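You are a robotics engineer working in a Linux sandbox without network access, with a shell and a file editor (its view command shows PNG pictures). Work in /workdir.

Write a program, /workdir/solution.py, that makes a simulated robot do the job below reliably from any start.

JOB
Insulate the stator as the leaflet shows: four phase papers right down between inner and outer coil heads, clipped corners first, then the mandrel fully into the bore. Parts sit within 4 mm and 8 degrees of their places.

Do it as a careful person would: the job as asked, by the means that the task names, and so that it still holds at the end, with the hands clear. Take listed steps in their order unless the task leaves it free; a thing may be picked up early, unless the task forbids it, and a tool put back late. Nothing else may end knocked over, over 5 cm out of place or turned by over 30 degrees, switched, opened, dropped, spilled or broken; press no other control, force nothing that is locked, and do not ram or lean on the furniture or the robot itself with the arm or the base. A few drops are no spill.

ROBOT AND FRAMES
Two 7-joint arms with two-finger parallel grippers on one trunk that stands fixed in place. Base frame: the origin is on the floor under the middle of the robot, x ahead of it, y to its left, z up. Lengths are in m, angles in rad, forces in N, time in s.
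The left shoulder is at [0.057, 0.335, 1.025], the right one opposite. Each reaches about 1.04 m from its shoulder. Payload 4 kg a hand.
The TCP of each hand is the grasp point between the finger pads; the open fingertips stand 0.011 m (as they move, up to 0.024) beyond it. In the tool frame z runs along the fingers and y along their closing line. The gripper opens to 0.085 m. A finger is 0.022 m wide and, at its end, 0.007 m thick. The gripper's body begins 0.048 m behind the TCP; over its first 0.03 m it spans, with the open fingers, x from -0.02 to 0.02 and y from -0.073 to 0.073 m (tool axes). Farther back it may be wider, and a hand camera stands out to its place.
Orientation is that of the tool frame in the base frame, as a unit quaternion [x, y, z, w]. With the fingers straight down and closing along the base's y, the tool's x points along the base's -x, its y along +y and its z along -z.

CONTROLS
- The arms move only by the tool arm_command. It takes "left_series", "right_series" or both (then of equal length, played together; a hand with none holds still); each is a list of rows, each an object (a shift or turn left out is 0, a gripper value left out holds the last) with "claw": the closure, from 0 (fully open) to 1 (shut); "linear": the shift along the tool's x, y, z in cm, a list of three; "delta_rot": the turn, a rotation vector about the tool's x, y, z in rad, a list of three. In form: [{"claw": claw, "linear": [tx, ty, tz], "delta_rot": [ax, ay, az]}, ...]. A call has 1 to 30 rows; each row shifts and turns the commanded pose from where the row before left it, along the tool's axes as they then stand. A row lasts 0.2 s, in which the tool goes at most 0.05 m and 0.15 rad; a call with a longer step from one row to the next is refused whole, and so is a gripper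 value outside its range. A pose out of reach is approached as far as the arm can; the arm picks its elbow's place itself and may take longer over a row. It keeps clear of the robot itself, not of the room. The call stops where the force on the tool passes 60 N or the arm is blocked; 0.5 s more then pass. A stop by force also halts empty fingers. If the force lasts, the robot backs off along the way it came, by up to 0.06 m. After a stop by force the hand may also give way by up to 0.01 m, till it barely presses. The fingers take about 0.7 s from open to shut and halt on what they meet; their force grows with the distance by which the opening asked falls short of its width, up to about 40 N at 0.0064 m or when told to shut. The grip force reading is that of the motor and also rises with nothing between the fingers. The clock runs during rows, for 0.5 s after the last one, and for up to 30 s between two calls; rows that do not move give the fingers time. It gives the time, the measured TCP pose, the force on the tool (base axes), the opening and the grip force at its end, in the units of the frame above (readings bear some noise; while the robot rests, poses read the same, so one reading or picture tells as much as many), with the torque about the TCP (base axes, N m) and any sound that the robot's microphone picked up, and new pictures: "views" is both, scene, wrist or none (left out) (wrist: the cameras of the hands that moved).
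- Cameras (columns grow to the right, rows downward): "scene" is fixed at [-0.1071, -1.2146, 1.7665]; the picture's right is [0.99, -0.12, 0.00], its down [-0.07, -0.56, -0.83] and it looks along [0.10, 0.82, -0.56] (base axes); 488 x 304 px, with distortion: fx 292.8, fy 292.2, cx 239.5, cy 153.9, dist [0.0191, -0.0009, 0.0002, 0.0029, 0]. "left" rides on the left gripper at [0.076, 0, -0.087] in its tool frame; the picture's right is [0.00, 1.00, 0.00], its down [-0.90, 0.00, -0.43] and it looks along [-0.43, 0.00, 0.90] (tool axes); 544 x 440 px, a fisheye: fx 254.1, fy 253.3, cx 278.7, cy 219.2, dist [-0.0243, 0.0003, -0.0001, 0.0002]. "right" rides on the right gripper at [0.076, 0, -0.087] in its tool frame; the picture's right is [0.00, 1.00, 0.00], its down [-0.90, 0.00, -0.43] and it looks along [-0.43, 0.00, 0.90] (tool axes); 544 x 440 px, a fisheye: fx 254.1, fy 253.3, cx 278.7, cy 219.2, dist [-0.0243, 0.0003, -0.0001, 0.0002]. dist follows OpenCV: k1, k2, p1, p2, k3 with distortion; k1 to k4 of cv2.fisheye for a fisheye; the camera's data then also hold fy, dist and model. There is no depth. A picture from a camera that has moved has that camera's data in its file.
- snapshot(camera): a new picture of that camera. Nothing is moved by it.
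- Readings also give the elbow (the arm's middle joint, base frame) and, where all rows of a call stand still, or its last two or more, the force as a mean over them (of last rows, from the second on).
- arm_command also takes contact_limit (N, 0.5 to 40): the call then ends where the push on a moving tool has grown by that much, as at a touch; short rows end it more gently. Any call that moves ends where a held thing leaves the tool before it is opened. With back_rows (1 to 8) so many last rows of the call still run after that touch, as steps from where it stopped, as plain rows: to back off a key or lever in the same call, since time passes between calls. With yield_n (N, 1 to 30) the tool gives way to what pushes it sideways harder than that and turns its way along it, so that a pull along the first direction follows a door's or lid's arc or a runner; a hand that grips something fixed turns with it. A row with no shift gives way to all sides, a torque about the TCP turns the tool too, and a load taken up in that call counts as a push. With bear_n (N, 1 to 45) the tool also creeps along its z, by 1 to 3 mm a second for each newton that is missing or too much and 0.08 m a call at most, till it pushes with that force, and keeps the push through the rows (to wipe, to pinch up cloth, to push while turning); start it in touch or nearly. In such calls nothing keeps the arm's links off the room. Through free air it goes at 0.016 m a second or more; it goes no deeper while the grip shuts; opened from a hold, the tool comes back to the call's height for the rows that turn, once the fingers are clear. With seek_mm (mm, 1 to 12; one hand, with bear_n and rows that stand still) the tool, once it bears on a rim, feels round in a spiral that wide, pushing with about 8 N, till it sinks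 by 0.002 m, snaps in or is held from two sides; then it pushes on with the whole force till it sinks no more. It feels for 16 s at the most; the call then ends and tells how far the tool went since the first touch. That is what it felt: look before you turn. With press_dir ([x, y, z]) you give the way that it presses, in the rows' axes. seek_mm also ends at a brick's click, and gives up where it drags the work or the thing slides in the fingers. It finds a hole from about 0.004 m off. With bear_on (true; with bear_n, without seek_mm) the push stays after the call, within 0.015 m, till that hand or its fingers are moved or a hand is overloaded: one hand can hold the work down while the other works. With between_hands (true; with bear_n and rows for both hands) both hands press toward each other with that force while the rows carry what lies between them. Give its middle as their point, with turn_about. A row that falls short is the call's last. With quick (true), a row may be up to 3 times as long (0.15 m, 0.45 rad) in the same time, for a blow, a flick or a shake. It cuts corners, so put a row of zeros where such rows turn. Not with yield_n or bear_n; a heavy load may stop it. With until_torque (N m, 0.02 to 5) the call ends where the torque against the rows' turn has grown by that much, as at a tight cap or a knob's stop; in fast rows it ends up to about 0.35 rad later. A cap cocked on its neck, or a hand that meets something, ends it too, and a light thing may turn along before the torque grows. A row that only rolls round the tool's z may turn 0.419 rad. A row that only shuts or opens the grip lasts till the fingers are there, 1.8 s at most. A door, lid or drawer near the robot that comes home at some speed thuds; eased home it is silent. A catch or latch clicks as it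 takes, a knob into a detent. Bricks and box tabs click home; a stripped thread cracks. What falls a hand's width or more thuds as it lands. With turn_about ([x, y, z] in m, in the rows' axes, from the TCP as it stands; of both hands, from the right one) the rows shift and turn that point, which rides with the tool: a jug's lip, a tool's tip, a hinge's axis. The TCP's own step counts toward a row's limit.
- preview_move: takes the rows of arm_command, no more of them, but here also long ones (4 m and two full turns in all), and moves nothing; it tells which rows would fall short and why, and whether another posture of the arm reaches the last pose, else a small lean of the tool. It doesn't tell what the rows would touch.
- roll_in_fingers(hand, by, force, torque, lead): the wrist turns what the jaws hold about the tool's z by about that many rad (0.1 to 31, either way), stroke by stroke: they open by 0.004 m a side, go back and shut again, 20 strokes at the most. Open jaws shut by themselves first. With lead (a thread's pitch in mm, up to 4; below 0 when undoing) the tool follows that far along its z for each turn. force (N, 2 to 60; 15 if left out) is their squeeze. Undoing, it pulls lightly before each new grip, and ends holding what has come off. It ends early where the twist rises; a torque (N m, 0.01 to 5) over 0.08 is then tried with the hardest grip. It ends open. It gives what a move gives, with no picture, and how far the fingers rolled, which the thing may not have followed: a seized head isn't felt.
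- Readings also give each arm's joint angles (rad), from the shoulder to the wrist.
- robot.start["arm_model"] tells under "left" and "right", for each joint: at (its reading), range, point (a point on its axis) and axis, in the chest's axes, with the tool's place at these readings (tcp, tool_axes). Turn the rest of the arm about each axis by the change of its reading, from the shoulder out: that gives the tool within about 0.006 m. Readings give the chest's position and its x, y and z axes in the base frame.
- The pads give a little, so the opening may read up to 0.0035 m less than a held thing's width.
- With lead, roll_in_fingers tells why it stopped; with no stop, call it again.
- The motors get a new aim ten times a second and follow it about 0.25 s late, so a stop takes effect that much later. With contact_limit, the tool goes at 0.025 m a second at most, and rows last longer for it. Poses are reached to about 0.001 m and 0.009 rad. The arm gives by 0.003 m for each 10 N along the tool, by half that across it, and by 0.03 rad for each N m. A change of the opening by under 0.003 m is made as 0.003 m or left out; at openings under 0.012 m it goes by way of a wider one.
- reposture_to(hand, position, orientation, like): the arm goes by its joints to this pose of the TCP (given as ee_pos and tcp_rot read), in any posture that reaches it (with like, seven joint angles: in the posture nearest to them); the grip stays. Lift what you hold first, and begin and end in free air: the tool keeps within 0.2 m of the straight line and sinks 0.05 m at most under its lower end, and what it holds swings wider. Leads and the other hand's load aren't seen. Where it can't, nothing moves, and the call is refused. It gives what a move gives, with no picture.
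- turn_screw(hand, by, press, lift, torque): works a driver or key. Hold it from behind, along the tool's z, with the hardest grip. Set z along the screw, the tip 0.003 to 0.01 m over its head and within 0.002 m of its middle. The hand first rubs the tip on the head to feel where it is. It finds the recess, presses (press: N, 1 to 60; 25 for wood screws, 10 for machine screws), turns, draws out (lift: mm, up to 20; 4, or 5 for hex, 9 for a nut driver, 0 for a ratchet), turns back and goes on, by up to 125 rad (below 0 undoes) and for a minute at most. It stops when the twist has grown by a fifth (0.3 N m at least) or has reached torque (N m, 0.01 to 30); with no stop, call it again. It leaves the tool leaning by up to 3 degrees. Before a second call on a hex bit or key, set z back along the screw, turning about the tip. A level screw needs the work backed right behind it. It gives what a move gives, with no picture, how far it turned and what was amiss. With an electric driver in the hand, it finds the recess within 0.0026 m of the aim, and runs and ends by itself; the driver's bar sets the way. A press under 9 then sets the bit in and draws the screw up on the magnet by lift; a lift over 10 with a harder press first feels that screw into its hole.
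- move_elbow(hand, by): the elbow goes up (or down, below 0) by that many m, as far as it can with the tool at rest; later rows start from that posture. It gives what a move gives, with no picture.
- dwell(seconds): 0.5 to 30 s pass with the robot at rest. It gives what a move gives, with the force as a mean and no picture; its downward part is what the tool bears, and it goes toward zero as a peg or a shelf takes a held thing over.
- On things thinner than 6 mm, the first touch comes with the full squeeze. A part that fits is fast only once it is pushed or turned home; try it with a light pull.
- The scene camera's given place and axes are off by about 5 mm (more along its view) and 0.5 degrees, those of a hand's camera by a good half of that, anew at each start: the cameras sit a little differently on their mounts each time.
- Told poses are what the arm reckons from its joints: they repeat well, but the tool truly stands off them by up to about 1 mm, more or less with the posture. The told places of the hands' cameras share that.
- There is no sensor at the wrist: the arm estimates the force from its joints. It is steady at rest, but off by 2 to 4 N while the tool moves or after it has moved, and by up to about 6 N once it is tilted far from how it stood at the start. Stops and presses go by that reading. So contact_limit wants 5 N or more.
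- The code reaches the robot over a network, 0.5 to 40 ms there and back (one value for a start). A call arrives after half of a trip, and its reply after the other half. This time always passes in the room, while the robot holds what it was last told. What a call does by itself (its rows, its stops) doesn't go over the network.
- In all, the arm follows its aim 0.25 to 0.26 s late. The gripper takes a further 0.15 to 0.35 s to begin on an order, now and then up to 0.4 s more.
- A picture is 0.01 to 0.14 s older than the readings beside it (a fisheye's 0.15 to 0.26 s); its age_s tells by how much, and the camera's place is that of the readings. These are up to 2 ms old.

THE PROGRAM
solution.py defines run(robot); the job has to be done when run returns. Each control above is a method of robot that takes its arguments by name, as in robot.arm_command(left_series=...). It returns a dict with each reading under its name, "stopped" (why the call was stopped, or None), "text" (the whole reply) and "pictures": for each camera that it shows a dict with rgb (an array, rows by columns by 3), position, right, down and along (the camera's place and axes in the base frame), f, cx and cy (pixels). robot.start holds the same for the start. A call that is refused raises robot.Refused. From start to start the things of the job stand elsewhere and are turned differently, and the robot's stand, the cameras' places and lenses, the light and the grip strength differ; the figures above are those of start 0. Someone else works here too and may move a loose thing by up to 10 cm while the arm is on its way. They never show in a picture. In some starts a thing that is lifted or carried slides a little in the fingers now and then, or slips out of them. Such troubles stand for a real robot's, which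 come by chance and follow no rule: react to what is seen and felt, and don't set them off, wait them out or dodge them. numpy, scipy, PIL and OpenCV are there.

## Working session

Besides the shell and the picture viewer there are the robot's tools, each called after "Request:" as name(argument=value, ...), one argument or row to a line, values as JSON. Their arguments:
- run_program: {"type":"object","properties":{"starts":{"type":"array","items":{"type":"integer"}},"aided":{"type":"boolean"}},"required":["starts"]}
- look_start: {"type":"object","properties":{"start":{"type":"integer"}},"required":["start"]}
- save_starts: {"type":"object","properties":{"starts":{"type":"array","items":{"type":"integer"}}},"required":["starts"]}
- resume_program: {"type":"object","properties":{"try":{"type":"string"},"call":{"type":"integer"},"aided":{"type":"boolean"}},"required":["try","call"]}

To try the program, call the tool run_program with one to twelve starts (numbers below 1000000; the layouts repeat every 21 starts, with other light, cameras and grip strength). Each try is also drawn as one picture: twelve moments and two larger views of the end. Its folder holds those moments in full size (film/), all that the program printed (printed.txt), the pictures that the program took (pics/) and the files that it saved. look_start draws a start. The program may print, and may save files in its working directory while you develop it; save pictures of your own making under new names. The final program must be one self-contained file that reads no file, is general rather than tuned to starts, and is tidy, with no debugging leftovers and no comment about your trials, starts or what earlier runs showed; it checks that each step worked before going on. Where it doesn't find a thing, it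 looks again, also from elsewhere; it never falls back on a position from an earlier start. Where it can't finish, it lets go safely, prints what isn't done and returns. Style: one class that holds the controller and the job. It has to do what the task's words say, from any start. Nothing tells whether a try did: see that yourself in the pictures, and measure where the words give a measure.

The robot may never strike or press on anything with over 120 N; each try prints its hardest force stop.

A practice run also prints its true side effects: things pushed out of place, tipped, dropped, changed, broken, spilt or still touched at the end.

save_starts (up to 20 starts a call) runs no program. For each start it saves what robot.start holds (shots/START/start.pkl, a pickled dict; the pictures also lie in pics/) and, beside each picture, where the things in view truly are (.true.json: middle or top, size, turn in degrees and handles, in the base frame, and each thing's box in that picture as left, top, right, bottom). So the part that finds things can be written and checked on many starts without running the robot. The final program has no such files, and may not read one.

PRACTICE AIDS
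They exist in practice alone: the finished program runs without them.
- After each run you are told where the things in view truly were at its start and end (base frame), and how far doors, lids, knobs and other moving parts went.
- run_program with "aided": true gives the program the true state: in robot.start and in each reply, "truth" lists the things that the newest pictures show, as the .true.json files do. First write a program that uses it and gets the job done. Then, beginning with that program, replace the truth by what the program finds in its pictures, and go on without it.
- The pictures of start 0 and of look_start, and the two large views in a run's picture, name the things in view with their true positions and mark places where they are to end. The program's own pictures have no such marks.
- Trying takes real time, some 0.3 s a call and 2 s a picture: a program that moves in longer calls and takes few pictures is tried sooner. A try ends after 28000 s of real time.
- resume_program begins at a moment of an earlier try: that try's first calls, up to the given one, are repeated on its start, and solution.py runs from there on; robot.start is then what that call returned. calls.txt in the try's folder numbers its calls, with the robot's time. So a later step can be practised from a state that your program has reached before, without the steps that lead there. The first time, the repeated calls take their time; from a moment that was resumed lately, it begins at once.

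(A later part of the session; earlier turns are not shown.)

```bash
cd /workdir && cat src/c_vision.py
```

```text
    # ---------------------------------------------------------------- pictures

    def view_of(self, hand, picture):
        """A hand camera's picture with its geometry and a mask of what the gripper leaves clear."""
        told = np.eye(4)
        told[:3] = np.transpose([picture[key] for key in ("right", "down", "along", "position")])
        rgb = cv2.GaussianBlur(picture["rgb"].astype(np.float32), (0, 0), 0.7)
        view = SimpleNamespace(hand=hand, rgb=rgb, told=told, tool=self.pose(hand), drift=np.zeros(3),
                               focal=np.array([picture["f"], picture["fy"]]), dist=picture["dist"],
                               centre=np.array([picture["cx"], picture["cy"]]))
        view.eye = self.eye_of(view, self.belief, view.drift)
        half = self.state[hand + "_width"] / 2
        tip = FINGER_TIP + 0.002 - 7 * half ** 2
        finger = itertools.product((half - 0.002, half + 0.011), (-0.045, tip))
        link = (half + 0.01, -0.055), (half + 0.034, tip - 0.047), (0.08, -0.065), (0.02, -0.08)
        body = itertools.product((0, 0.05), (-0.05, -0.08))
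        side = np.array([[(x, y, z) for y, z in outline for x in (-0.014, 0.014)]
                         for outline in (finger, link, body)])
        gripper = self.draw(view, self.placed(view.tool, np.r_[side, side * (1, -1, 1)]), (0, 0),
                            rgb.shape[1::-1])
        rows, columns = np.indices(gripper.shape)
        inside = np.hypot(columns - view.centre[0], rows - view.centre[1]) < 1.03 * view.focal[0]
        view.clear = (inside & (gripper == 0) & (rows < 360)).astype(np.float32)
        return view

    def look(self, hand):
        self.state = self.robot.dwell(seconds=0.5)
        return self.view_of(hand, self.robot.snapshot(camera=hand)["pictures"][hand])

    def eye_of(self, view, belief, drift):
        """The camera's pose, corrected for its mount and for the arm's error in this posture."""
        mount = belief[3:].reshape(2, 6)[HANDS.index(view.hand)]
        return self.frame(drift) @ view.told @ self.frame(mount[:3], mount[3:])

    @staticmethod
    def project(view, points):
        ray = (points - view.eye[:3, 3]) @ view.eye[:3, :3]
        off = np.hypot(ray[..., 0], ray[..., 1]) + 1e-12
        angle = np.arctan2(off, ray[..., 2])
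        bent = angle * np.polyval([*view.dist[3::-1], 1], angle ** 2)
        return ray[..., :2] * (bent / off)[..., None] * view.focal + view.centre

    @staticmethod
    def sample(image, pixels):
        pixels = pixels.astype(np.float32)
        return cv2.remap(image, pixels[..., 0], pixels[..., 1], cv2.INTER_LINEAR)

    def draw(self, view, pieces, corner, size):
        """How much of each pixel in a window the convex pieces cover."""
        canvas = np.zeros((4 * size[1], 4 * size[0]), np.uint8)
        for piece in self.project(view, pieces):
            points = np.round(((piece - corner) * 4 + 1.5) * 16).astype(np.int32)
            cv2.fillConvexPoly(canvas, cv2.convexHull(points), 255, cv2.LINE_8, 4)
        return cv2.resize(canvas, tuple(size), interpolation=cv2.INTER_AREA).astype(np.float32) / 255

    # ---------------------------------------------------------------- finding things

    def spot(self, view, mask, height, template, around, reach, yaws=(0.0,), cell=0.003):
        """Slide a flat template over a colour mask mapped onto a level; give the best scores and poses."""
        steps = np.arange(-reach, reach, cell)
        x, y = np.meshgrid(around[0] + steps, around[1] + steps, indexing="ij")
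        pixels = self.project(view, np.stack([x, y, np.full_like(x, height)], -1))
        clear = self.sample(view.clear, pixels)
        seen = self.sample(mask.astype(np.float32), pixels) * clear
        near = np.arange(-int(0.12 / cell), int(0.12 / cell) + 1) * cell
        u, v = np.meshgrid(near, near, indexing="ij")

        def share(zone):
            kernel = (zone / zone.sum()).astype(np.float32)
            part, whole = (cv2.filter2D(layer, -1, kernel, borderType=cv2.BORDER_CONSTANT) for layer in (seen, clear))
            return part / np.maximum(whole, 0.7)

        zones = (template(u * np.cos(yaw) + v * np.sin(yaw), v * np.cos(yaw) - u * np.sin(yaw)) for yaw in yaws)
        scores = np.array([share(inside) - share(outside) for inside, outside in zones])
        peaks = []
        for _ in range(3):
            turn, *at = np.unravel_index(scores.argmax(), scores.shape)
            peaks.append((scores.max(), self.upright(x[tuple(at)], y[tuple(at)], 0, yaws[turn])))
            scores[:, np.hypot(x - x[tuple(at)], y - y[tuple(at)]) < 0.08] = 0
        return peaks

    def match(self, views, mix, pieces, pose, pivot, spread, scales=(4, 2, 1)):
        """Shift and turn a part about pivot until its drawn outline agrees with the pictures.

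        spread tells how far it may plausibly lie off along and about the pivot's axes. The result
        holds the pose, the part's contrast to its background and the likeness (at most 1).
        """
        free = np.flatnonzero(spread)
        spread = np.array(spread, float)[free]
        steps = np.where(free < 3, 0.0005, 0.015)

        def moved(values):
            change = np.zeros(6)
            change[free] = values
            return pivot @ self.frame(change[:3], change[3:]) @ inv(pivot) @ pose

        values = np.zeros(len(free))
        contrast = likeness = 0.0
        for scale in scales:
            windows = [self.window(view, mix, self.placed(moved(values), pieces), scale) for view in views]
            windows = [window for window in windows if window]
            if not windows:
                break
            seen = np.concatenate([window.seen for window in windows])

            def drawn(at):
                return np.concatenate([window.draw(self.placed(moved(at), pieces)) for window in windows])

            for _ in range(8):
                model = drawn(values)
                contrast = seen @ model / (model @ model + 1e-6)
                likeness = contrast * norm(model) / (norm(seen) + 1e-6)
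                slopes = [(drawn(values + step) - drawn(values - step)) / (2 * step.sum())
                          for step in np.diag(steps)]
                slopes = np.transpose([max(contrast, 10.0) * slope for slope in slopes] + [model])
                rest = seen - contrast * model
                trust = 1 / (np.mean(rest ** 2) * 12 * (1 + scale ** 2) + 1e-6)
                prior = np.r_[spread ** -2, 1e-6]
                change = np.linalg.solve(trust * slopes.T @ slopes + np.diag(prior),
                                         trust * slopes.T @ rest - prior * np.r_[values, 0])[:-1]
                values += change
                if np.all(np.abs(change) < 0.1 * scale * steps):
                    break
        return SimpleNamespace(pose=moved(values), contrast=contrast, likeness=likeness)

    def window(self, view, mix, pieces, scale):
        """The band-passed pixels around a part's outline, and a way to draw the part just so."""
        pixels = self.project(view, pieces).reshape(-1, 2)
        low = np.maximum(pixels.min(0) - 7 * scale - 4, 0).astype(int)
        high = np.minimum(pixels.max(0) + 7 * scale + 4, view.clear.shape[::-1]).astype(int)
        if np.any(high - low < 8):
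            return None
        box = np.s_[low[1]:high[1], low[0]:high[0]]
        clear = view.clear[box]
        cover = (self.draw(view, pieces, low, high - low) > 0.2).astype(np.uint8)
        brush = cv2.getStructuringElement(cv2.MORPH_ELLIPSE, (6 * scale + 5,) * 2)
        used = (cv2.morphologyEx(cover, cv2.MORPH_GRADIENT, brush) > 0) & (clear > 0)
        if np.sum(cover * clear) < 15 or not used.any():
            return None
        widths = (0.7 * scale, 2.5 * scale + 1)
        weights = [cv2.GaussianBlur(clear, (0, 0), width)[used] for width in widths]

        def band(image):
            fine, coarse = (cv2.GaussianBlur(image * clear, (0, 0), width)[used] / weight
                            for width, weight in zip(widths, weights))
            return (fine - coarse).astype(float)

        def draw(at):
            return band(cv2.GaussianBlur(self.draw(view, at, low, high - low), (0, 0), 1.1))

        return SimpleNamespace(seen=band(view.rgb[box] @ np.float32(mix)), draw=draw)

    def paper_pieces(self, hidden=0.0):
        """A paper as convex pieces, without so much of its lower part."""
        clip = PAPER_CLIP / PAPER_RADIUS
        angles = np.r_[-PAPER_SPAN, np.linspace(clip - PAPER_SPAN, PAPER_SPAN - clip, 9), PAPER_SPAN]
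        lower = np.maximum(np.r_[PAPER_CLIP, np.zeros(9), PAPER_CLIP], hidden)
        ribs = np.stack([self.polar(PAPER_RADIUS + side, angles, z)
                         for side in (-0.0004, 0.0004) for z in (lower, PAPER_HEIGHT)], 1)
        return np.concatenate([ribs[:-1], ribs[1:]], 1)

    def mandrel_pieces(self):
        angles = np.linspace(0, 2 * np.pi, 48, endpoint=False)
        return np.array([np.r_[self.polar(radius, angles, low), self.polar(radius, angles, high)]
                         for radius, low, high in MANDREL_STEPS])

    @staticmethod
    def holder_pieces():
        cuts = np.linspace(-HOLDER_HALF[0], HOLDER_HALF[0], 5)
        return np.array([list(itertools.product(ends, (-HOLDER_HALF[1], 0, HOLDER_HALF[1]),
                                                (HOLDER_TOP - 0.005, HOLDER_TOP)))
                         for ends in zip(cuts, cuts[1:])])

    def spot_stator(self, view, around, reach, cell=0.003):
        """The ring of copper coil heads."""
        def ring(u, v):
            radius = np.hypot(u, v)
            return abs(radius - 0.049) < 0.008, (radius < 0.028) | (abs(radius - 0.076) < 0.006)

        red, green, _ = view.rgb.transpose(2, 0, 1)
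        return self.spot(view, (red > 1.55 * green) & (red > 40), COIL_TOP - 0.003, ring, around, reach,
                         cell=cell)[0]

    def spot_papers(self, view):
        """The papers that stand in the wooden holder."""
        def board(u, v):
            beyond = np.maximum(abs(u) - HOLDER_HALF[0], abs(v) - HOLDER_HALF[1])
            return beyond < -0.002, abs(beyond - 0.01) < 0.007

        red, green, blue = view.rgb.transpose(2, 0, 1)
        wood = (red > 1.1 * green) & (red < 1.7 * green) & (blue < 0.75 * red) & (red > 25)
        rows = [[]]
        for score, rough in self.spot(view, wood, HOLDER_TOP, board, self.belief, 0.48,
                                      np.radians(np.arange(0, 180, 6)), 0.004):
            if score > 0.4:
                holder = self.match([view], WOOD_MIX, self.holder_pieces(), rough, rough,
                                    (0.01, 0.01, 0, 0, 0, 0.1), (3, 1)).pose
                for flip in (0, np.pi):
                    slots = [holder @ self.upright(0, 0, HOLDER_TOP, flip) @ self.frame((x, 0, 0))
                             for x in HOLDER_SLOTS]
                    papers = (self.match_in_holder(view, slot) for slot in slots)
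                    rows.append([paper for paper in papers if paper is not None])
        return max(rows, key=len)

    def spot_mandrel(self, view):
        """The cream mandrel standing on the bench, or None."""
        def disc(u, v):
            radius = np.hypot(u, v)
            return radius < 0.042, abs(radius - 0.068) < 0.008

        red, green, blue = view.rgb.transpose(2, 0, 1)
        cream = (red > 1.04 * green) & (red < 1.33 * green) & (blue < 0.8 * red) & (red > 70)
        for score, rough in self.spot(view, cream, BENCH + 0.055, disc, self.belief, 0.45):
            if score > 0.55:
                mandrel = self.match_mandrel(view, self.raised(rough, BENCH), (0.01, 0.01, 0, 0, 0, 0))
                if mandrel is not None:
                    return mandrel
        return None

    def match_in_holder(self, view, pose):
        """The paper that stands near this pose in the holder, or None."""
        middle = self.frame((PAPER_RADIUS, 0, 0))
        fit = self.match([view], PAPER_MIX, self.paper_pieces(RIB_TOP - HOLDER_TOP), pose, pose @ middle,
                         (0.002, 0.002, 0, 0, 0, 0.03), (3, 2, 1))
        near = self.apart(pose @ middle, fit.pose @ middle)[0] < 0.008
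        return fit.pose if near and fit.contrast > 20 and fit.likeness > 0.7 else None

    def match_in_gap(self, views, gap):
        """The paper that stands in this gap, or None."""
        seat = self.seat(gap)
        fit = self.match(views, PAPER_MIX, self.paper_pieces(COIL_TOP - CORE_TOP - 0.003), seat, seat,
                         (0.0007, 0.0007, 0.001, 0, 0, 0.1))
        return fit.pose if fit.contrast > 30 and fit.likeness > 0.6 else None

    def match_mandrel(self, view, pose, spread, pivot=None):
        """The mandrel near this pose, or None."""
        fit = self.match([view], CREAM_MIX, self.mandrel_pieces(), pose, pose if pivot is None else pivot, spread)
        return fit.pose if fit.contrast > 12 and fit.likeness > 0.6 else None

    # ---------------------------------------------------------------- measuring the stator

    def stator_marks(self, eye):
        """Edges and lines of the stator that show from eye, in its own frame.

        Each set is (colour mix, is it a line, points, points next along it, points on its bright side).
        """
        def radius_at(points, z):
            crossing = points + (eye - points) * ((z - points[:, 2]) / (eye[2] - points[:, 2]))[:, None]
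            return norm(crossing[:, :2], axis=1)

        def coil_outline(angles):
            outward = eye[0] * np.cos(angles) + eye[1] * np.sin(angles) - 0.0589
            across, up = 0.002 * (eye[2] - 0.8561), -0.008 * outward
            length = np.hypot(across, up)
            return self.polar(0.0589 + 0.002 * across / length, angles, 0.8561 + 0.008 * up / length)

        def shown(mix, line, points, along, bright, visible):
            return mix, line, points[visible], along[visible], bright[visible]

        quarters = np.arange(4)[:, None] * np.pi / 2
        a = np.radians(np.arange(0, 360, 4.0))
        rim = self.polar(PLATE_RADIUS, a, PLATE_TOP)
        marks = [shown(GREY_MIX, False, rim, self.polar(PLATE_RADIUS, a + 0.01, PLATE_TOP),
                       self.polar(PLATE_RADIUS - 0.002, a, PLATE_TOP),
                       np.min([radius_at(rim, z) for z in (0.775, 0.81, CORE_TOP, COIL_TOP)], 0) > 0.07)]
        a = (quarters + np.radians(np.r_[-32:-13:3, 14:33:3])).ravel()
        marks.append(shown(COPPER_MIX, False, coil_outline(a), coil_outline(a + 0.01),
                           self.polar(0.0589, a, 0.8561), radius_at(coil_outline(a), 0.864) > 0.053))
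        a, z = (grid.ravel() for grid in np.meshgrid(np.radians(np.arange(7.5, 360, 15)),
                                                     (0.838, 0.832, 0.826, 0.818)))
        slots = self.polar(BORE_RADIUS, a, z)
        facing = (BORE_RADIUS - eye[0] * np.cos(a) - eye[1] * np.sin(a)) / norm(eye - slots, axis=1)
        marks.append(shown(YELLOW_MIX, True, slots, slots + 0.001 * UP, self.polar(BORE_RADIUS, a + 0.02, z),
                           (radius_at(slots, COIL_TOP) < BORE_RADIUS) & (facing > 0.2)))
        for side in (1, -1):
            a, r = (grid.ravel() for grid in np.meshgrid(quarters + np.pi / 4 + side * 0.1775,
                                                         (0.053, 0.055, 0.057)))
            marks.append((YELLOW_MIX, False, self.polar(r, a, COIL_TOP), self.polar(r + 0.001, a, COIL_TOP),
                          self.polar(r, a - side * 0.02, COIL_TOP)))
        return marks

    def trace(self, view, mix, line, points, along, bright, reach):
        """Search across each mark for its edge or line; give directions, offsets and weights."""
        at = self.project(view, points)
        tangent = self.project(view, along) - at
        tangent /= norm(tangent, axis=1)[:, None]
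        normal = tangent[:, ::-1] * (-1, 1)
        normal *= np.sign(np.sum((self.project(view, bright) - at) * normal, 1))[:, None]
        reach = min(reach, 4) if line else reach
        steps = np.arange(-reach - 3, reach + 3.01, 0.5)
        image = view.rgb @ np.float32(mix)
        profile = np.mean([self.sample(image, (at + k * tangent)[:, None] + normal[:, None] * steps[:, None])
                           for k in (-1, 0, 1)], 0)
        answer = (-20 * gaussian_filter1d(profile, 3, order=2) if line
                  else 4 * gaussian_filter1d(profile, 1.6, order=1))[:, 5:-5]
        steps, each = steps[5:-5], np.arange(len(at))
        best = (answer * np.exp(-0.5 * (steps / reach) ** 2))[:, 1:-1].argmax(1) + 1
        climb = np.sign(answer[each, best + 1] - answer[each, best - 1]).astype(int)
        best = np.clip(best + climb * (answer[each, best + climb] > answer[each, best]), 1, len(steps) - 2)
        before, peak, after = (answer[each, best + k] for k in (-1, 0, 1))
        offset = steps[best] + 0.25 * (before - after) / np.minimum(before - 2 * peak + after, -1e-6)
        found = (peak >= before) & (peak >= after) & (peak > 3)
        found &= self.sample(view.clear, at[None])[0] > 0.99
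        return normal, offset * found, found * np.clip(peak / 15, 0, 1)

    def measure_stator(self, view, seen_at=None):
        """Refine the stator's pose, the camera's mount and the view's drift; tell whether it fitted."""
        def pixels(values, points):
            view.eye = self.eye_of(view, values[:15], values[15:])
            return self.project(view, self.placed(self.upright(*values[:2], 0, values[2]), points))

        prior = np.zeros((18, 18))
        prior[:15, :15], prior[15:, 15:] = self.firmness, np.eye(3) / 0.0006 ** 2
        expected = np.r_[self.belief, 0, 0, 0]
        values = expected.copy()
        if seen_at is not None:
            values[15:17] = self.belief[:2] - seen_at[:2, 3]
        for reach in (8, 6, 4, 3, 2.5, 2.5):
            stator = self.upright(*values[:2], 0, values[2])
            view.eye = self.eye_of(view, values[:15], values[15:])
            marks = [mark for mark in self.stator_marks((inv(stator) @ view.eye)[:3, 3]) if len(mark[2])]
            traces = [self.trace(view, mix, line, *(self.placed(stator, p) for p in sets), reach)
                      for mix, line, *sets in marks]
            normal, offset, weight = (np.concatenate(part) for part in zip(*traces))
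            points = np.concatenate([mark[2] for mark in marks])
            now = pixels(values, points)
            slopes = np.transpose([np.sum((pixels(values + step, points) - now) * normal, 1) / 1e-5
                                   for step in 1e-5 * np.eye(18)])
            change = np.zeros(18)
            for _ in range(8):
                trust = weight / (1 + ((offset - slopes @ change) / max(0.6, reach / 4)) ** 2)
                firmness = slopes.T @ (slopes * trust[:, None]) + prior
                change = np.linalg.solve(firmness, slopes.T @ (trust * offset) + prior @ (expected - values))
            values += change
        agreeing = np.sum((weight > 0) & (abs(offset) < 0.8))
        fitted = agreeing > max(35, 0.5 * np.sum(weight > 0))
        view.quality = (int(agreeing), int(np.sum(weight > 0)), len(weight))
        if fitted:
            self.belief, view.drift = values[:15], values[15:]
            self.firmness = inv(inv(firmness)[:15, :15])
        view.eye = self.eye_of(view, self.belief, view.drift)
        return fitted

    def stator_yaw(self, views):
        """The tapes on the coil heads give the yaw within a quarter turn; the three clamps settle it."""
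        angles = np.radians(np.arange(0, 360, 1.0))

        def profile(view, centre, mix, radii, z):
            points = self.placed(centre, self.polar(np.array(radii)[:, None], angles, z))
            return self.sample(view.rgb @ np.float32(mix), self.project(view, points)).mean(0)

        tapes = sum(profile(view, centre, YELLOW_MIX, (0.052, 0.054, 0.056), COIL_TOP) for view, centre in views)
        tapes = np.convolve(np.tile(tapes.reshape(4, 90).sum(0), 3), np.ones(21), "same")[90:180]
        yaw = int(tapes.argmax()) - 45
        plate = sum(profile(view, centre, GREY_MIX, (0.08, 0.085, 0.09), PLATE_TOP + 0.006) for view, centre in views)
        plate = np.convolve(np.tile(plate.reshape(3, 120).sum(0), 3), np.ones(11), "same")[120:240]
        return np.radians(min(yaw + 90 * np.arange(-1, 3), key=lambda at: plate[(at + 180) % 120]))
```

```bash
cd /workdir && cat src/d_job.py; cat dev/wrap.py dev/ev.py dev/lib.py dev/show.py
```

```text
    # ---------------------------------------------------------------- searching

    def nearer_hand(self, point):
        return min(HANDS, key=lambda hand: norm(self.shoulder[hand][:2] - point[:2]))

    def overviews(self, hand, hint=None):
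        """Pictures of the bench from ever new places, beginning with the hinted one."""
        across = self.homeward(hand, self.belief) + np.pi / 2
        places = [np.r_[self.belief[:2], BENCH] + self.polar(0.22, across + turn, 0)
                  for turn in (np.pi, 0, -np.pi / 2)]
        if hint is not None:
            places = [np.r_[hint[:2, 3], BENCH]] + sorted(places, key=lambda at: norm(at[:2] - hint[:2, 3]))
        for place in places:
            yield self.look_at(hand, place, 0.33)

    def find_stator(self):
        """Find the stator, and with it first hints of where the holder and the mandrel stand."""
        def searching():
            yield [self.view_of(hand, self.robot.start["pictures"][hand]) for hand in HANDS]
            for x, y in ((0.62, 0.1), (0.6, -0.3), (0.55, 0.5), (0.35, -0.7), (0.35, 0.7)):
                target = np.array([x, y, BENCH])
                yield [self.look_at(self.nearer_hand(target), target, 0.42)]

        for views in searching():
            score, stator = max((self.spot_stator(view, (0.5, 0), 0.8) for view in views), key=lambda s: s[0])
            if score < 0.3:
                continue
            self.belief[:2] = stator[:2, 3]
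            self.note_papers(max(map(self.spot_papers, views), key=len))
            self.mandrel = next((pose for pose in map(self.spot_mandrel, views) if pose is not None), None)
            middle = stator if self.holder is None else (stator + self.holder) / 2
            if self.survey(self.nearer_hand(middle[:3, 3])):
                return
        raise RuntimeError("the stator was not found")

    def survey(self, hand):
        """Look at the stator from three sides, which also calibrates this hand's camera."""
        sightings = []
        for turn in (-1.1, 0.0, 1.1):
            view = self.look_at(hand, np.r_[self.belief[:2], COIL_TOP], 0.21, turn)
            score, centre = self.spot_stator(view, self.belief, 0.14, 0.002)
            if score > 0.5:
                sightings.append((view, centre))
                if not self.surveyed:
                    self.belief[:2] = np.mean([centre[:2, 3] for _, centre in sightings], 0)
        if sightings and not self.surveyed:
            self.belief[2] = self.stator_yaw(sightings)
        views = [view for view, centre in sightings if self.measure_stator(view, centre)]
        if views:
            self.surveyed.add(hand)
        return views

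    def note_papers(self, papers):
        self.papers = papers
        if papers:
            self.holder = np.mean([paper @ self.frame((PAPER_RADIUS, 0, 0)) for paper in papers], 0)

    def find_papers(self):
        """Find the papers that still stand in the holder."""
        self.papers = []
        for view in self.overviews(self.active, self.holder):
            self.note_papers(max(self.papers, self.spot_papers(view), key=len))
            if len(self.papers) >= len(self.todo) - 1:
                return
        if not self.papers:
            raise RuntimeError("no paper was found in the holder")

    def find_mandrel(self):
        for view in self.overviews(self.active, self.mandrel):
            mandrel = self.spot_mandrel(view)
            if mandrel is not None:
                self.mandrel = mandrel
                return
        raise RuntimeError("the mandrel was not found")

    # ---------------------------------------------------------------- the papers

    def paper_grip(self, side, lean, along):
        """The tool's pose in a paper's frame: a leaning pinch of its upper edge, so far along to one side."""
        depth = 0.0125
        before = min(FINGER_WIDTH * np.cos(lean), depth / np.tan(lean))
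        after = min(depth * np.tan(lean), (PAPER_SPAN - along) * PAPER_RADIUS)
        angle = side * (along + (after - before) / 2 / PAPER_RADIUS)
        heading = angle + side * np.pi / 2
        radius = PAPER_RADIUS - (before + after) ** 2 / (16 * PAPER_RADIUS)
        corner = self.polar(radius, angle, PAPER_HEIGHT - depth) + self.polar((before - after) / 2, heading, 0)
        return self.frame(corner) @ self.fingers_down(heading, lean) @ self.frame((FINGER_WIDTH / 2, 0, -FINGER_TIP))

    def grip_choices(self):
        """Each hand with each grip, and a cost that favours a good view along the paper into the gap."""
        for hand, side, lean, along in itertools.product(HANDS, (1, -1), range(5, 51, 5), (30, 20, 10, 0)):
            cost = ((lean - 23) / 20) ** 2 + (30 - along) / 12 + 2 * (hand != self.active)
            yield cost, hand, self.paper_grip(side, np.radians(lean), np.radians(along))

    def plan_paper(self, gap):
        """Choose the hand, paper and grip for this gap so that the other gaps can be served too."""
        gaps = ([gap] + [other for other in self.todo if other in GAPS and other != gap])[:len(self.papers)]
        choices = list(self.grip_choices())
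        pick = np.array([[cost + self.strain(hand, paper @ grip, 0.04) + self.crowding(paper @ grip)
                          for cost, hand, grip in choices] for paper in self.papers])
        place = np.array([[self.strain(hand, self.seat(name) @ grip, 0.035) for _, hand, grip in choices]
                          for name in gaps])
        costs = pick[:, None] + place[None]
        best = costs.min(2)
        order = min(itertools.permutations(range(len(self.papers)), len(gaps)),
                    key=lambda papers: best[papers, range(len(gaps))].sum())
        if best[order[0], 0] >= 100:
            raise RuntimeError(f"no paper can be brought to the {gap} gap")
        _, hand, grip = choices[costs[order[0], 0].argmin()]
        return hand, order[0], grip

    def holds_paper(self, hand):
        return self.holds(hand, 0.0004, 0.006)

    def pinch(self, hand, tool):
        """Lower the open fingers over a paper and shut them; tell whether they hold it."""
        if self.settle(hand, self.raised(tool, 0.018)) and self.move(hand, tool, 0.004, contact_limit=7):
            self.open_to(hand, 0)
            if self.holds_paper(hand):
                return True
            self.open_to(hand, 0.02)
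        self.move(hand, self.raised(self.aim[hand], 0.03))
        return False

    def take_paper(self, gap):
        """Draw a paper out of the holder; give the hand and its grip."""
        for _ in range(5):
            if not self.papers:
                self.find_papers()
            hand, index, grip = self.plan_paper(gap)
            if hand not in self.surveyed:
                self.survey(hand)
            self.use(hand)
            self.open_to(hand, 0.02)
            if self.fly(hand, self.raised(self.papers[index] @ grip, 0.04)):
                paper = self.match_in_holder(self.look(hand), self.papers[index])
                if paper is not None and self.pinch(hand, paper @ grip):
                    del self.papers[index]
                    self.move(hand, self.raised(self.aim[hand], 0.03), 0.006)
                    if self.holds_paper(hand):
                        return hand, grip
            self.papers = []
        raise RuntimeError("no paper could be taken from the holder")

    def regard_held_paper(self, hand, grip, hidden=0.0):
        """Measure the stator and the paper in the fingers; give the true grip and the arm's drift."""
        view = self.look(hand)
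        self.measure_stator(view)
        tool = self.frame(view.drift) @ view.tool
        fit = self.match([view], PAPER_MIX, self.paper_pieces(hidden), tool @ inv(grip),
                         tool @ self.frame((0, 0, 0.017)), (0.004, 0.0007, 0.002, 0.012, 0.05, 0.025))
        return (inv(fit.pose) @ tool if fit.likeness > 0.7 else grip), view.drift

    def insert_paper(self, hand, gap, grip):
        """Lower the held paper into its gap and let go; False if it was lost on the way."""
        hover = COIL_TOP - CORE_TOP + 0.01
        self.fly(hand, self.raised(self.seat(gap) @ grip, hover + 0.005), pace=0.03)
        for aside in (0, 0, 0.0015, -0.0015, 0.003, -0.003):
            for _ in range(3):
                if not self.holds_paper(hand):
                    return False
                grip, drift = self.regard_held_paper(hand, grip)
                goal = self.frame(-drift) @ self.seat(gap) @ self.frame((aside, 0, 0)) @ grip
                off = self.pose(hand)[:2, 3] - goal[:2, 3]
                self.settle(hand, self.raised(goal, hover))
                if norm(off) < 0.0025:
                    break
            self.move(hand, self.raised(goal, -0.001), 0.002, contact_limit=6)
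            if not self.holds_paper(hand):
                return False
            if self.pose(hand)[2, 3] - goal[2, 3] < 0.011:
                self.let_paper_go(hand)
                return True
            self.move(hand, self.raised(goal, hover), 0.005)
        raise RuntimeError(f"the paper does not go into the {gap} gap")

    def let_paper_go(self, hand):
        self.open_to(hand, 0.013)
        self.move(hand, self.within_reach(hand, self.raised(self.aim[hand], 0.045)), 0.01)

    def misplacement(self, gap, paper):
        middle = (0.0467, 0, PAPER_HEIGHT / 2)
        return norm(self.placed(paper, middle) - self.placed(self.seat(gap), middle))

    def insulate(self, gap):
        for _ in range(3):
            hand, grip = self.take_paper(gap)
            if self.insert_paper(hand, gap, grip):
                view = self.look(hand)
                self.measure_stator(view)
                paper = self.match_in_gap([view], gap)
                self.todo.remove(gap)
                return
            raise RuntimeError("a paper was lost")

    # ---------------------------------------------------------------- the mandrel

    def plan_mandrel(self):
        """Choose the hand and the tool poses, in the mandrel's frame, at the bench and at the bore."""
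        seat = self.upright(*self.belief[:2], MANDREL_SEAT)
        plans = []
        for hand, lean in itertools.product(HANDS, np.radians(np.arange(0, 46, 5))):
            grips = [self.frame(0.091 * UP) @ self.fingers_down(heading, lean)
                     for heading in np.radians(np.arange(0, 360, 10))]
            pick = [self.strain(hand, self.mandrel @ grip, 0.07) + self.crowding(self.mandrel @ grip, False)
                    + 0.1 * abs(self.posture(hand, self.mandrel @ grip)[2]) for grip in grips]
            place = [self.strain(hand, seat @ grip, 0.08) + 0.1 * abs(self.posture(hand, seat @ grip)[2])
                     for grip in grips]
            plans.append((min(pick) + min(place) + 2 * lean, hand, grips[np.argmin(pick)], grips[np.argmin(place)]))
        cost, *plan = min(plans, key=lambda plan: plan[0])
        if cost >= 100:
            raise RuntimeError("the mandrel is out of reach")
        return plan

    def holds_mandrel(self, hand):
        return self.holds(hand, 0.036, 0.048)

    def take_mandrel(self):
        """Grip the mandrel by its knob; give the hand and the grip with which it goes into the bore."""
        for _ in range(5):
            hand, pick, place = self.plan_mandrel()
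            self.use(hand)
            self.open_to(hand, 0.085)
            if self.fly(hand, self.raised(self.mandrel @ pick, 0.055)):
                mandrel = self.match_mandrel(self.look(hand), self.mandrel, (0.004, 0.004, 0, 0, 0, 0))
                if mandrel is not None and self.apart(mandrel, self.mandrel)[0] < 0.015:
                    self.settle(hand, self.raised(mandrel @ pick, 0.04))
                    if self.move(hand, mandrel @ pick, 0.005, contact_limit=10):
                        self.open_to(hand, 0)
                        if self.holds_mandrel(hand):
                            return hand, place
                        self.open_to(hand, 0.085)
            self.find_mandrel()
        raise RuntimeError("the mandrel could not be gripped")

    def insert_mandrel(self, hand, grip):
        """Lower the held mandrel into the bore until its collar rests; False if it was lost on the way."""
        hover = CORE_TOP + PAPER_HEIGHT + 0.01 - MANDREL_SEAT
        seat = self.upright(*self.belief[:2], MANDREL_SEAT)
        self.move(hand, self.raised(self.aim[hand], 0.02), 0.007)
        self.fly(hand, self.raised(seat @ grip, hover), level=0.995, pace=0.025)
        for aside in ((0, 0), (0, 0), (0.002, 0), (-0.002, 0), (0, 0.002), (0, -0.002)):
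            if not self.holds_mandrel(hand):
                return False
            view = self.look(hand)
            held = self.match_mandrel(view, view.tool @ inv(grip), (0.003, 0.0005, 0.003, 0.005, 0.015, 0), view.tool)
            if held is not None:
                grip = inv(held) @ view.tool
            goal = self.frame((*aside, 0)) @ seat @ grip
            self.settle(hand, self.raised(goal, hover - 0.005))
            self.move(hand, self.raised(goal, -0.006), 0.004, contact_limit=14)
            if self.pose(hand)[2, 3] - goal[2, 3] < 0.005:
                self.open_to(hand, 0.06)
                self.move(hand, self.within_reach(hand, self.raised(self.aim[hand], 0.06)), 0.015)
                return True
            self.move(hand, self.raised(goal, hover), 0.01)
        raise RuntimeError("the mandrel does not go into the bore")

    def fit_mandrel(self):
        self.use(self.nearer_hand((self.stator if self.mandrel is None else self.mandrel)[:3, 3]))
        views = self.survey(self.active)
        for gap in GAPS:
            self.match_in_gap(views, gap)
        self.find_mandrel()
        hand, grip = self.take_mandrel()
        if not self.insert_mandrel(hand, grip):
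            raise RuntimeError("the mandrel was lost")
        view = self.look_at(hand, np.r_[self.belief[:2], COIL_TOP], 0.25)
        self.measure_stator(view)
        self.match_mandrel(view, self.upright(*self.belief[:2], MANDREL_SEAT), (0.002, 0.002, 0.01, 0, 0, 0))
        self.todo.remove("mandrel")

    # ---------------------------------------------------------------- the job

    def run(self):
        try:
            self.find_stator()
            self.find_papers()
            for gap in GAPS:
                self.insulate(gap)
            self.fit_mandrel()
        except (RuntimeError, self.robot.Refused) as trouble:
            print(f"Stopped: {trouble}. Not done: {', '.join(self.todo)}.")
        if self.active:
            self.park(self.active)


def run(robot):
    StatorJob(robot).run()


# ======================= development wrapper (not part of the final program) =======================
import pickle, traceback
np.set_printoptions(suppress=True, linewidth=200, precision=4, legacy="1.25")


LOG = open('log.txt', 'w')


class Recorder:
    def __init__(s, robot):
        s._r = robot; s.start = robot.start; s.Refused = robot.Refused; s.log = [('start', {}, s.pack(robot.start))]; s.truth = robot.start.get('truth', [])
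    def pack(s, r):
        r = dict(r); r['pictures'] = {k: dict(p, rgb=cv2.imencode('.jpg', p['rgb'], [cv2.IMWRITE_JPEG_QUALITY, 97, cv2.IMWRITE_JPEG_SAMPLING_FACTOR, 0x111111])[1].tobytes()) for k, p in r.get('pictures', {}).items() if k != 'scene'}
        return r
    def __getattr__(s, name):
        def call(**kw):
            r = getattr(s._r, name)(**kw); s.log.append((name, kw, s.pack(r))); s.truth = r.get('truth', s.truth)
            return r
        return call


class Dev(StatorJob):
    count = 0
    def say(s, *a): print('%3d %6.1f' % (len(s.robot.log) - 1, s.state['time_s']), *a, file=LOG, flush=True)
    def play(s, hand, path, **o):
        ok = super().play(hand, path, **o); here = s.pose(hand)
        if not ok or o or len(path) > 8:
            s.say('play', hand, len(path), o or '', 'ok' if ok else 'NOT', path[-1][:3, 3].round(3), 'err', ((here - path[-1])[:3, 3] * 1000).round(1), round(s.apart(here, path[-1])[1], 3), s.state[hand + '_ft_force'], s.state[hand + '_width'],
                  np.round(s.posture(hand, path[-1]), 2), np.round(s.state[hand + '_joint angles'], 1), (s.state['stopped'] or '')[:150])
        return ok
    def open_to(s, hand, w):
        super().open_to(hand, w)
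        if w == 0: s.say('shut', s.state[hand + '_width'], s.state[hand + '_grasp_force'], s.state[hand + '_ft_force'], s.state['stopped'] or '')
    def measure_stator(s, view, *a):
        ok = super().measure_stator(view, *a)
        s.say('stator', 'ok' if ok else 'BAD', view.quality, s.belief[:2], round(np.degrees(s.belief[2]), 2), 'cam', (s.belief[3:].reshape(2, 6)[HANDS.index(view.hand)] * 1000).round(1), 'drift', (view.drift * 1000).round(1))
        return ok
    def spot(s, view, mask, height, template, *a, **k):
        r = super().spot(view, mask, height, template, *a, **k)
        s.say('spot', template.__name__, [(round(float(a), 2), b[:2, 3].round(3).tolist()) for a, b in r if a > 0.3])
        return r
    def match(s, views, mix, pieces, pose, pivot, spread, *a):
        f = super().match(views, mix, pieces, pose, pivot, spread, *a)
        name, mid = {PAPER_MIX: ('curved', (0.0467, 0, 0.018)), WOOD_MIX: ('holder', (0, 0, 0.752)), CREAM_MIX: ('mandrel', (0, 0, 0.0535))}[mix]
        c = s.placed(f.pose, mid); d = inv(pivot) @ f.pose @ inv(pose) @ pivot
        T = sorted((t for t in s.robot.truth if name in t['name']), key=lambda t: norm(c - t['centre']))
        yaw = np.degrees(np.arctan2(f.pose[1, 0], f.pose[0, 0]))
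        if f.likeness > 0.55 or pose[2, 3] > 0.76 or name == 'mandrel': s.say('match', name, c, 'yaw %.1f tilt %.1f' % (yaw, np.degrees(np.arccos(min(1, f.pose[2, 2])))), 'c %d l %.2f' % (f.contrast, f.likeness), 'moved', (d[:3, 3] * 1000).round(1), np.degrees(s.turn_of(d)).round(1),
              *(('TRUE-est', ((T[0]['centre'] - c) * 1000).round(1), T[0]['yaw'], T[0]['tilt']) if T else ()))
        s.fits.append((views[-1].call, [s.project(views[-1], s.placed(f.pose, pieces))][0].astype(np.float32)))
        return f
    def view_of(s, hand, p):
        v = super().view_of(hand, p); v.call = (len(s.robot.log) - 1, hand); return v
    def plan_paper(s, gap):
        r = super().plan_paper(gap); g = r[2]
        s.say('PLAN', gap, r[0], r[1], 'lean %.0f at %.0f' % (np.degrees(np.arccos(-g[2, 2])), np.degrees(np.arctan2(g[1, 3], g[0, 3]))))
        return r
    def plan_mandrel(s):
        r = super().plan_mandrel(); s.say('PLAN mandrel', r[0], 'lean %.0f' % np.degrees(np.arccos(-r[1][2, 2]))); return r


def run(robot):
    rec = Recorder(robot); job = Dev(rec); job.fits = []
    try:
        job.run()
    except Exception:
        print(traceback.format_exc())
    print('END stator', job.belief[:3], 'todo', job.todo, 'time', job.state['time_s'], 'calls', len(rec.log))
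    pickle.dump(dict(log=rec.log, fits=job.fits, belief=job.belief), open('record.pkl', 'wb'))
"""ev.py runs... : the unusual events of tries"""
import sys,re,glob
for d in sorted(sum((glob.glob(f'/workdir/runs/{a}*') for a in sys.argv[1:]),[])):
    print('==',d.split('/')[-1],open(d+'/printed.txt').read().strip()[-400:])
    try: L=open(d+'/log.txt').read().splitlines()
    except OSError: continue
    print('   plans:',' | '.join(l.split('PLAN ')[1] for l in L if 'PLAN' in l))
    for l in L:
        if ('NOT' in l and not re.search(r"contact_limit.*err \[ *\S+ +\S+ +[0-6]\.\d*\s*\].*force on the tool changed",l)) or 'BAD' in l or 'NOTE' in l: print('  ',l[:330])
import sys,pickle,time,types,glob,re
exec(''.join(open(f'/workdir/src/{n}.py').read() for n in ('a_head','b_motion','c_vision','d_job')))
np.set_printoptions(suppress=True,linewidth=200,precision=4,legacy='1.25')
def unpack(r):
    r=dict(r); r['pictures']={k:dict(p,rgb=cv2.imdecode(np.frombuffer(p['rgb'],np.uint8),1)) for k,p in r['pictures'].items()}; return r
class Rec:
    def __init__(s,name):
        s.dir=glob.glob(f'/workdir/runs/{name}')[0] if not name.startswith('/') else name
        d=pickle.load(open(s.dir+'/record.pkl','rb')); s.log=d['log']; s.fits=d['fits']
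        s.job=StatorJob(types.SimpleNamespace(start=unpack(s.log[0][2]))); s.job.belief=d['belief']
        s.shots=[i for i,l in enumerate(s.log) if l[0]=='snapshot']
    def view(s,call,hand=None):
        r=unpack(s.log[call][2]); hand=hand or s.log[call][1]['camera']; s.job.state=s.log[max(call-1,0)][2]
        v=s.job.view_of(hand,r['pictures'][hand]); v.truth=r.get('truth',[]); v.raw=r['pictures'][hand]['rgb']; v.call=call; return v
    def shown(s,call,sc=1,crop=None,fits=True):
        v=s.view(call); return outline(v,[q for (c,h),q in s.fits if c==call and fits],sc,crop,'%s:%d'%(s.dir.split('/')[-1],call))
def outline(v,polys,sc=1,crop=None,text=''):
    im=cv2.resize(v.raw[...,::-1],None,fx=sc,fy=sc,interpolation=cv2.INTER_CUBIC)
    for P in polys:
        m=np.zeros(im.shape[:2],np.uint8)
        for q in P: cv2.fillConvexPoly(m,cv2.convexHull(np.round(((q+.5)*sc-.5)*16).astype(np.int32)),255,8,4)
        cv2.drawContours(im,cv2.findContours(m,cv2.RETR_LIST,cv2.CHAIN_APPROX_NONE)[0],-1,(0,255,0),1)
    if crop: im=im[int(crop[1]*sc):int(crop[3]*sc),int(crop[0]*sc):int(crop[2]*sc)].copy()
    cv2.putText(im,text,(4,14),0,0.45,(0,255,255),1); return im
def sheet(ims,cols,out='/workdir/pics/a.png'):
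    H=max(i.shape[0] for i in ims);W=max(i.shape[1] for i in ims)
    ims=[np.pad(i,((0,H-i.shape[0]),(0,W-i.shape[1]),(0,0))) for i in ims]
    while len(ims)%cols: ims.append(np.zeros_like(ims[0]))
    cv2.imwrite(out,np.vstack([np.hstack(ims[i:i+cols]) for i in range(0,len(ims),cols)]))
"""show.py scale cols [crop=x0,y0,x1,y1] [nofit] run call call run call ..."""
exec(open('/workdir/dev/lib.py').read())
ims=[];crop=None;fits=True
for a in sys.argv[3:]:
    if a.startswith('crop='): crop=list(map(int,a[5:].split(',')))
    elif a=='nofit': fits=False
    elif a.isdigit(): ims.append(R.shown(int(a),float(sys.argv[1]),crop,fits))
    else: R=Rec(a)
sheet(ims,int(sys.argv[2]))
```

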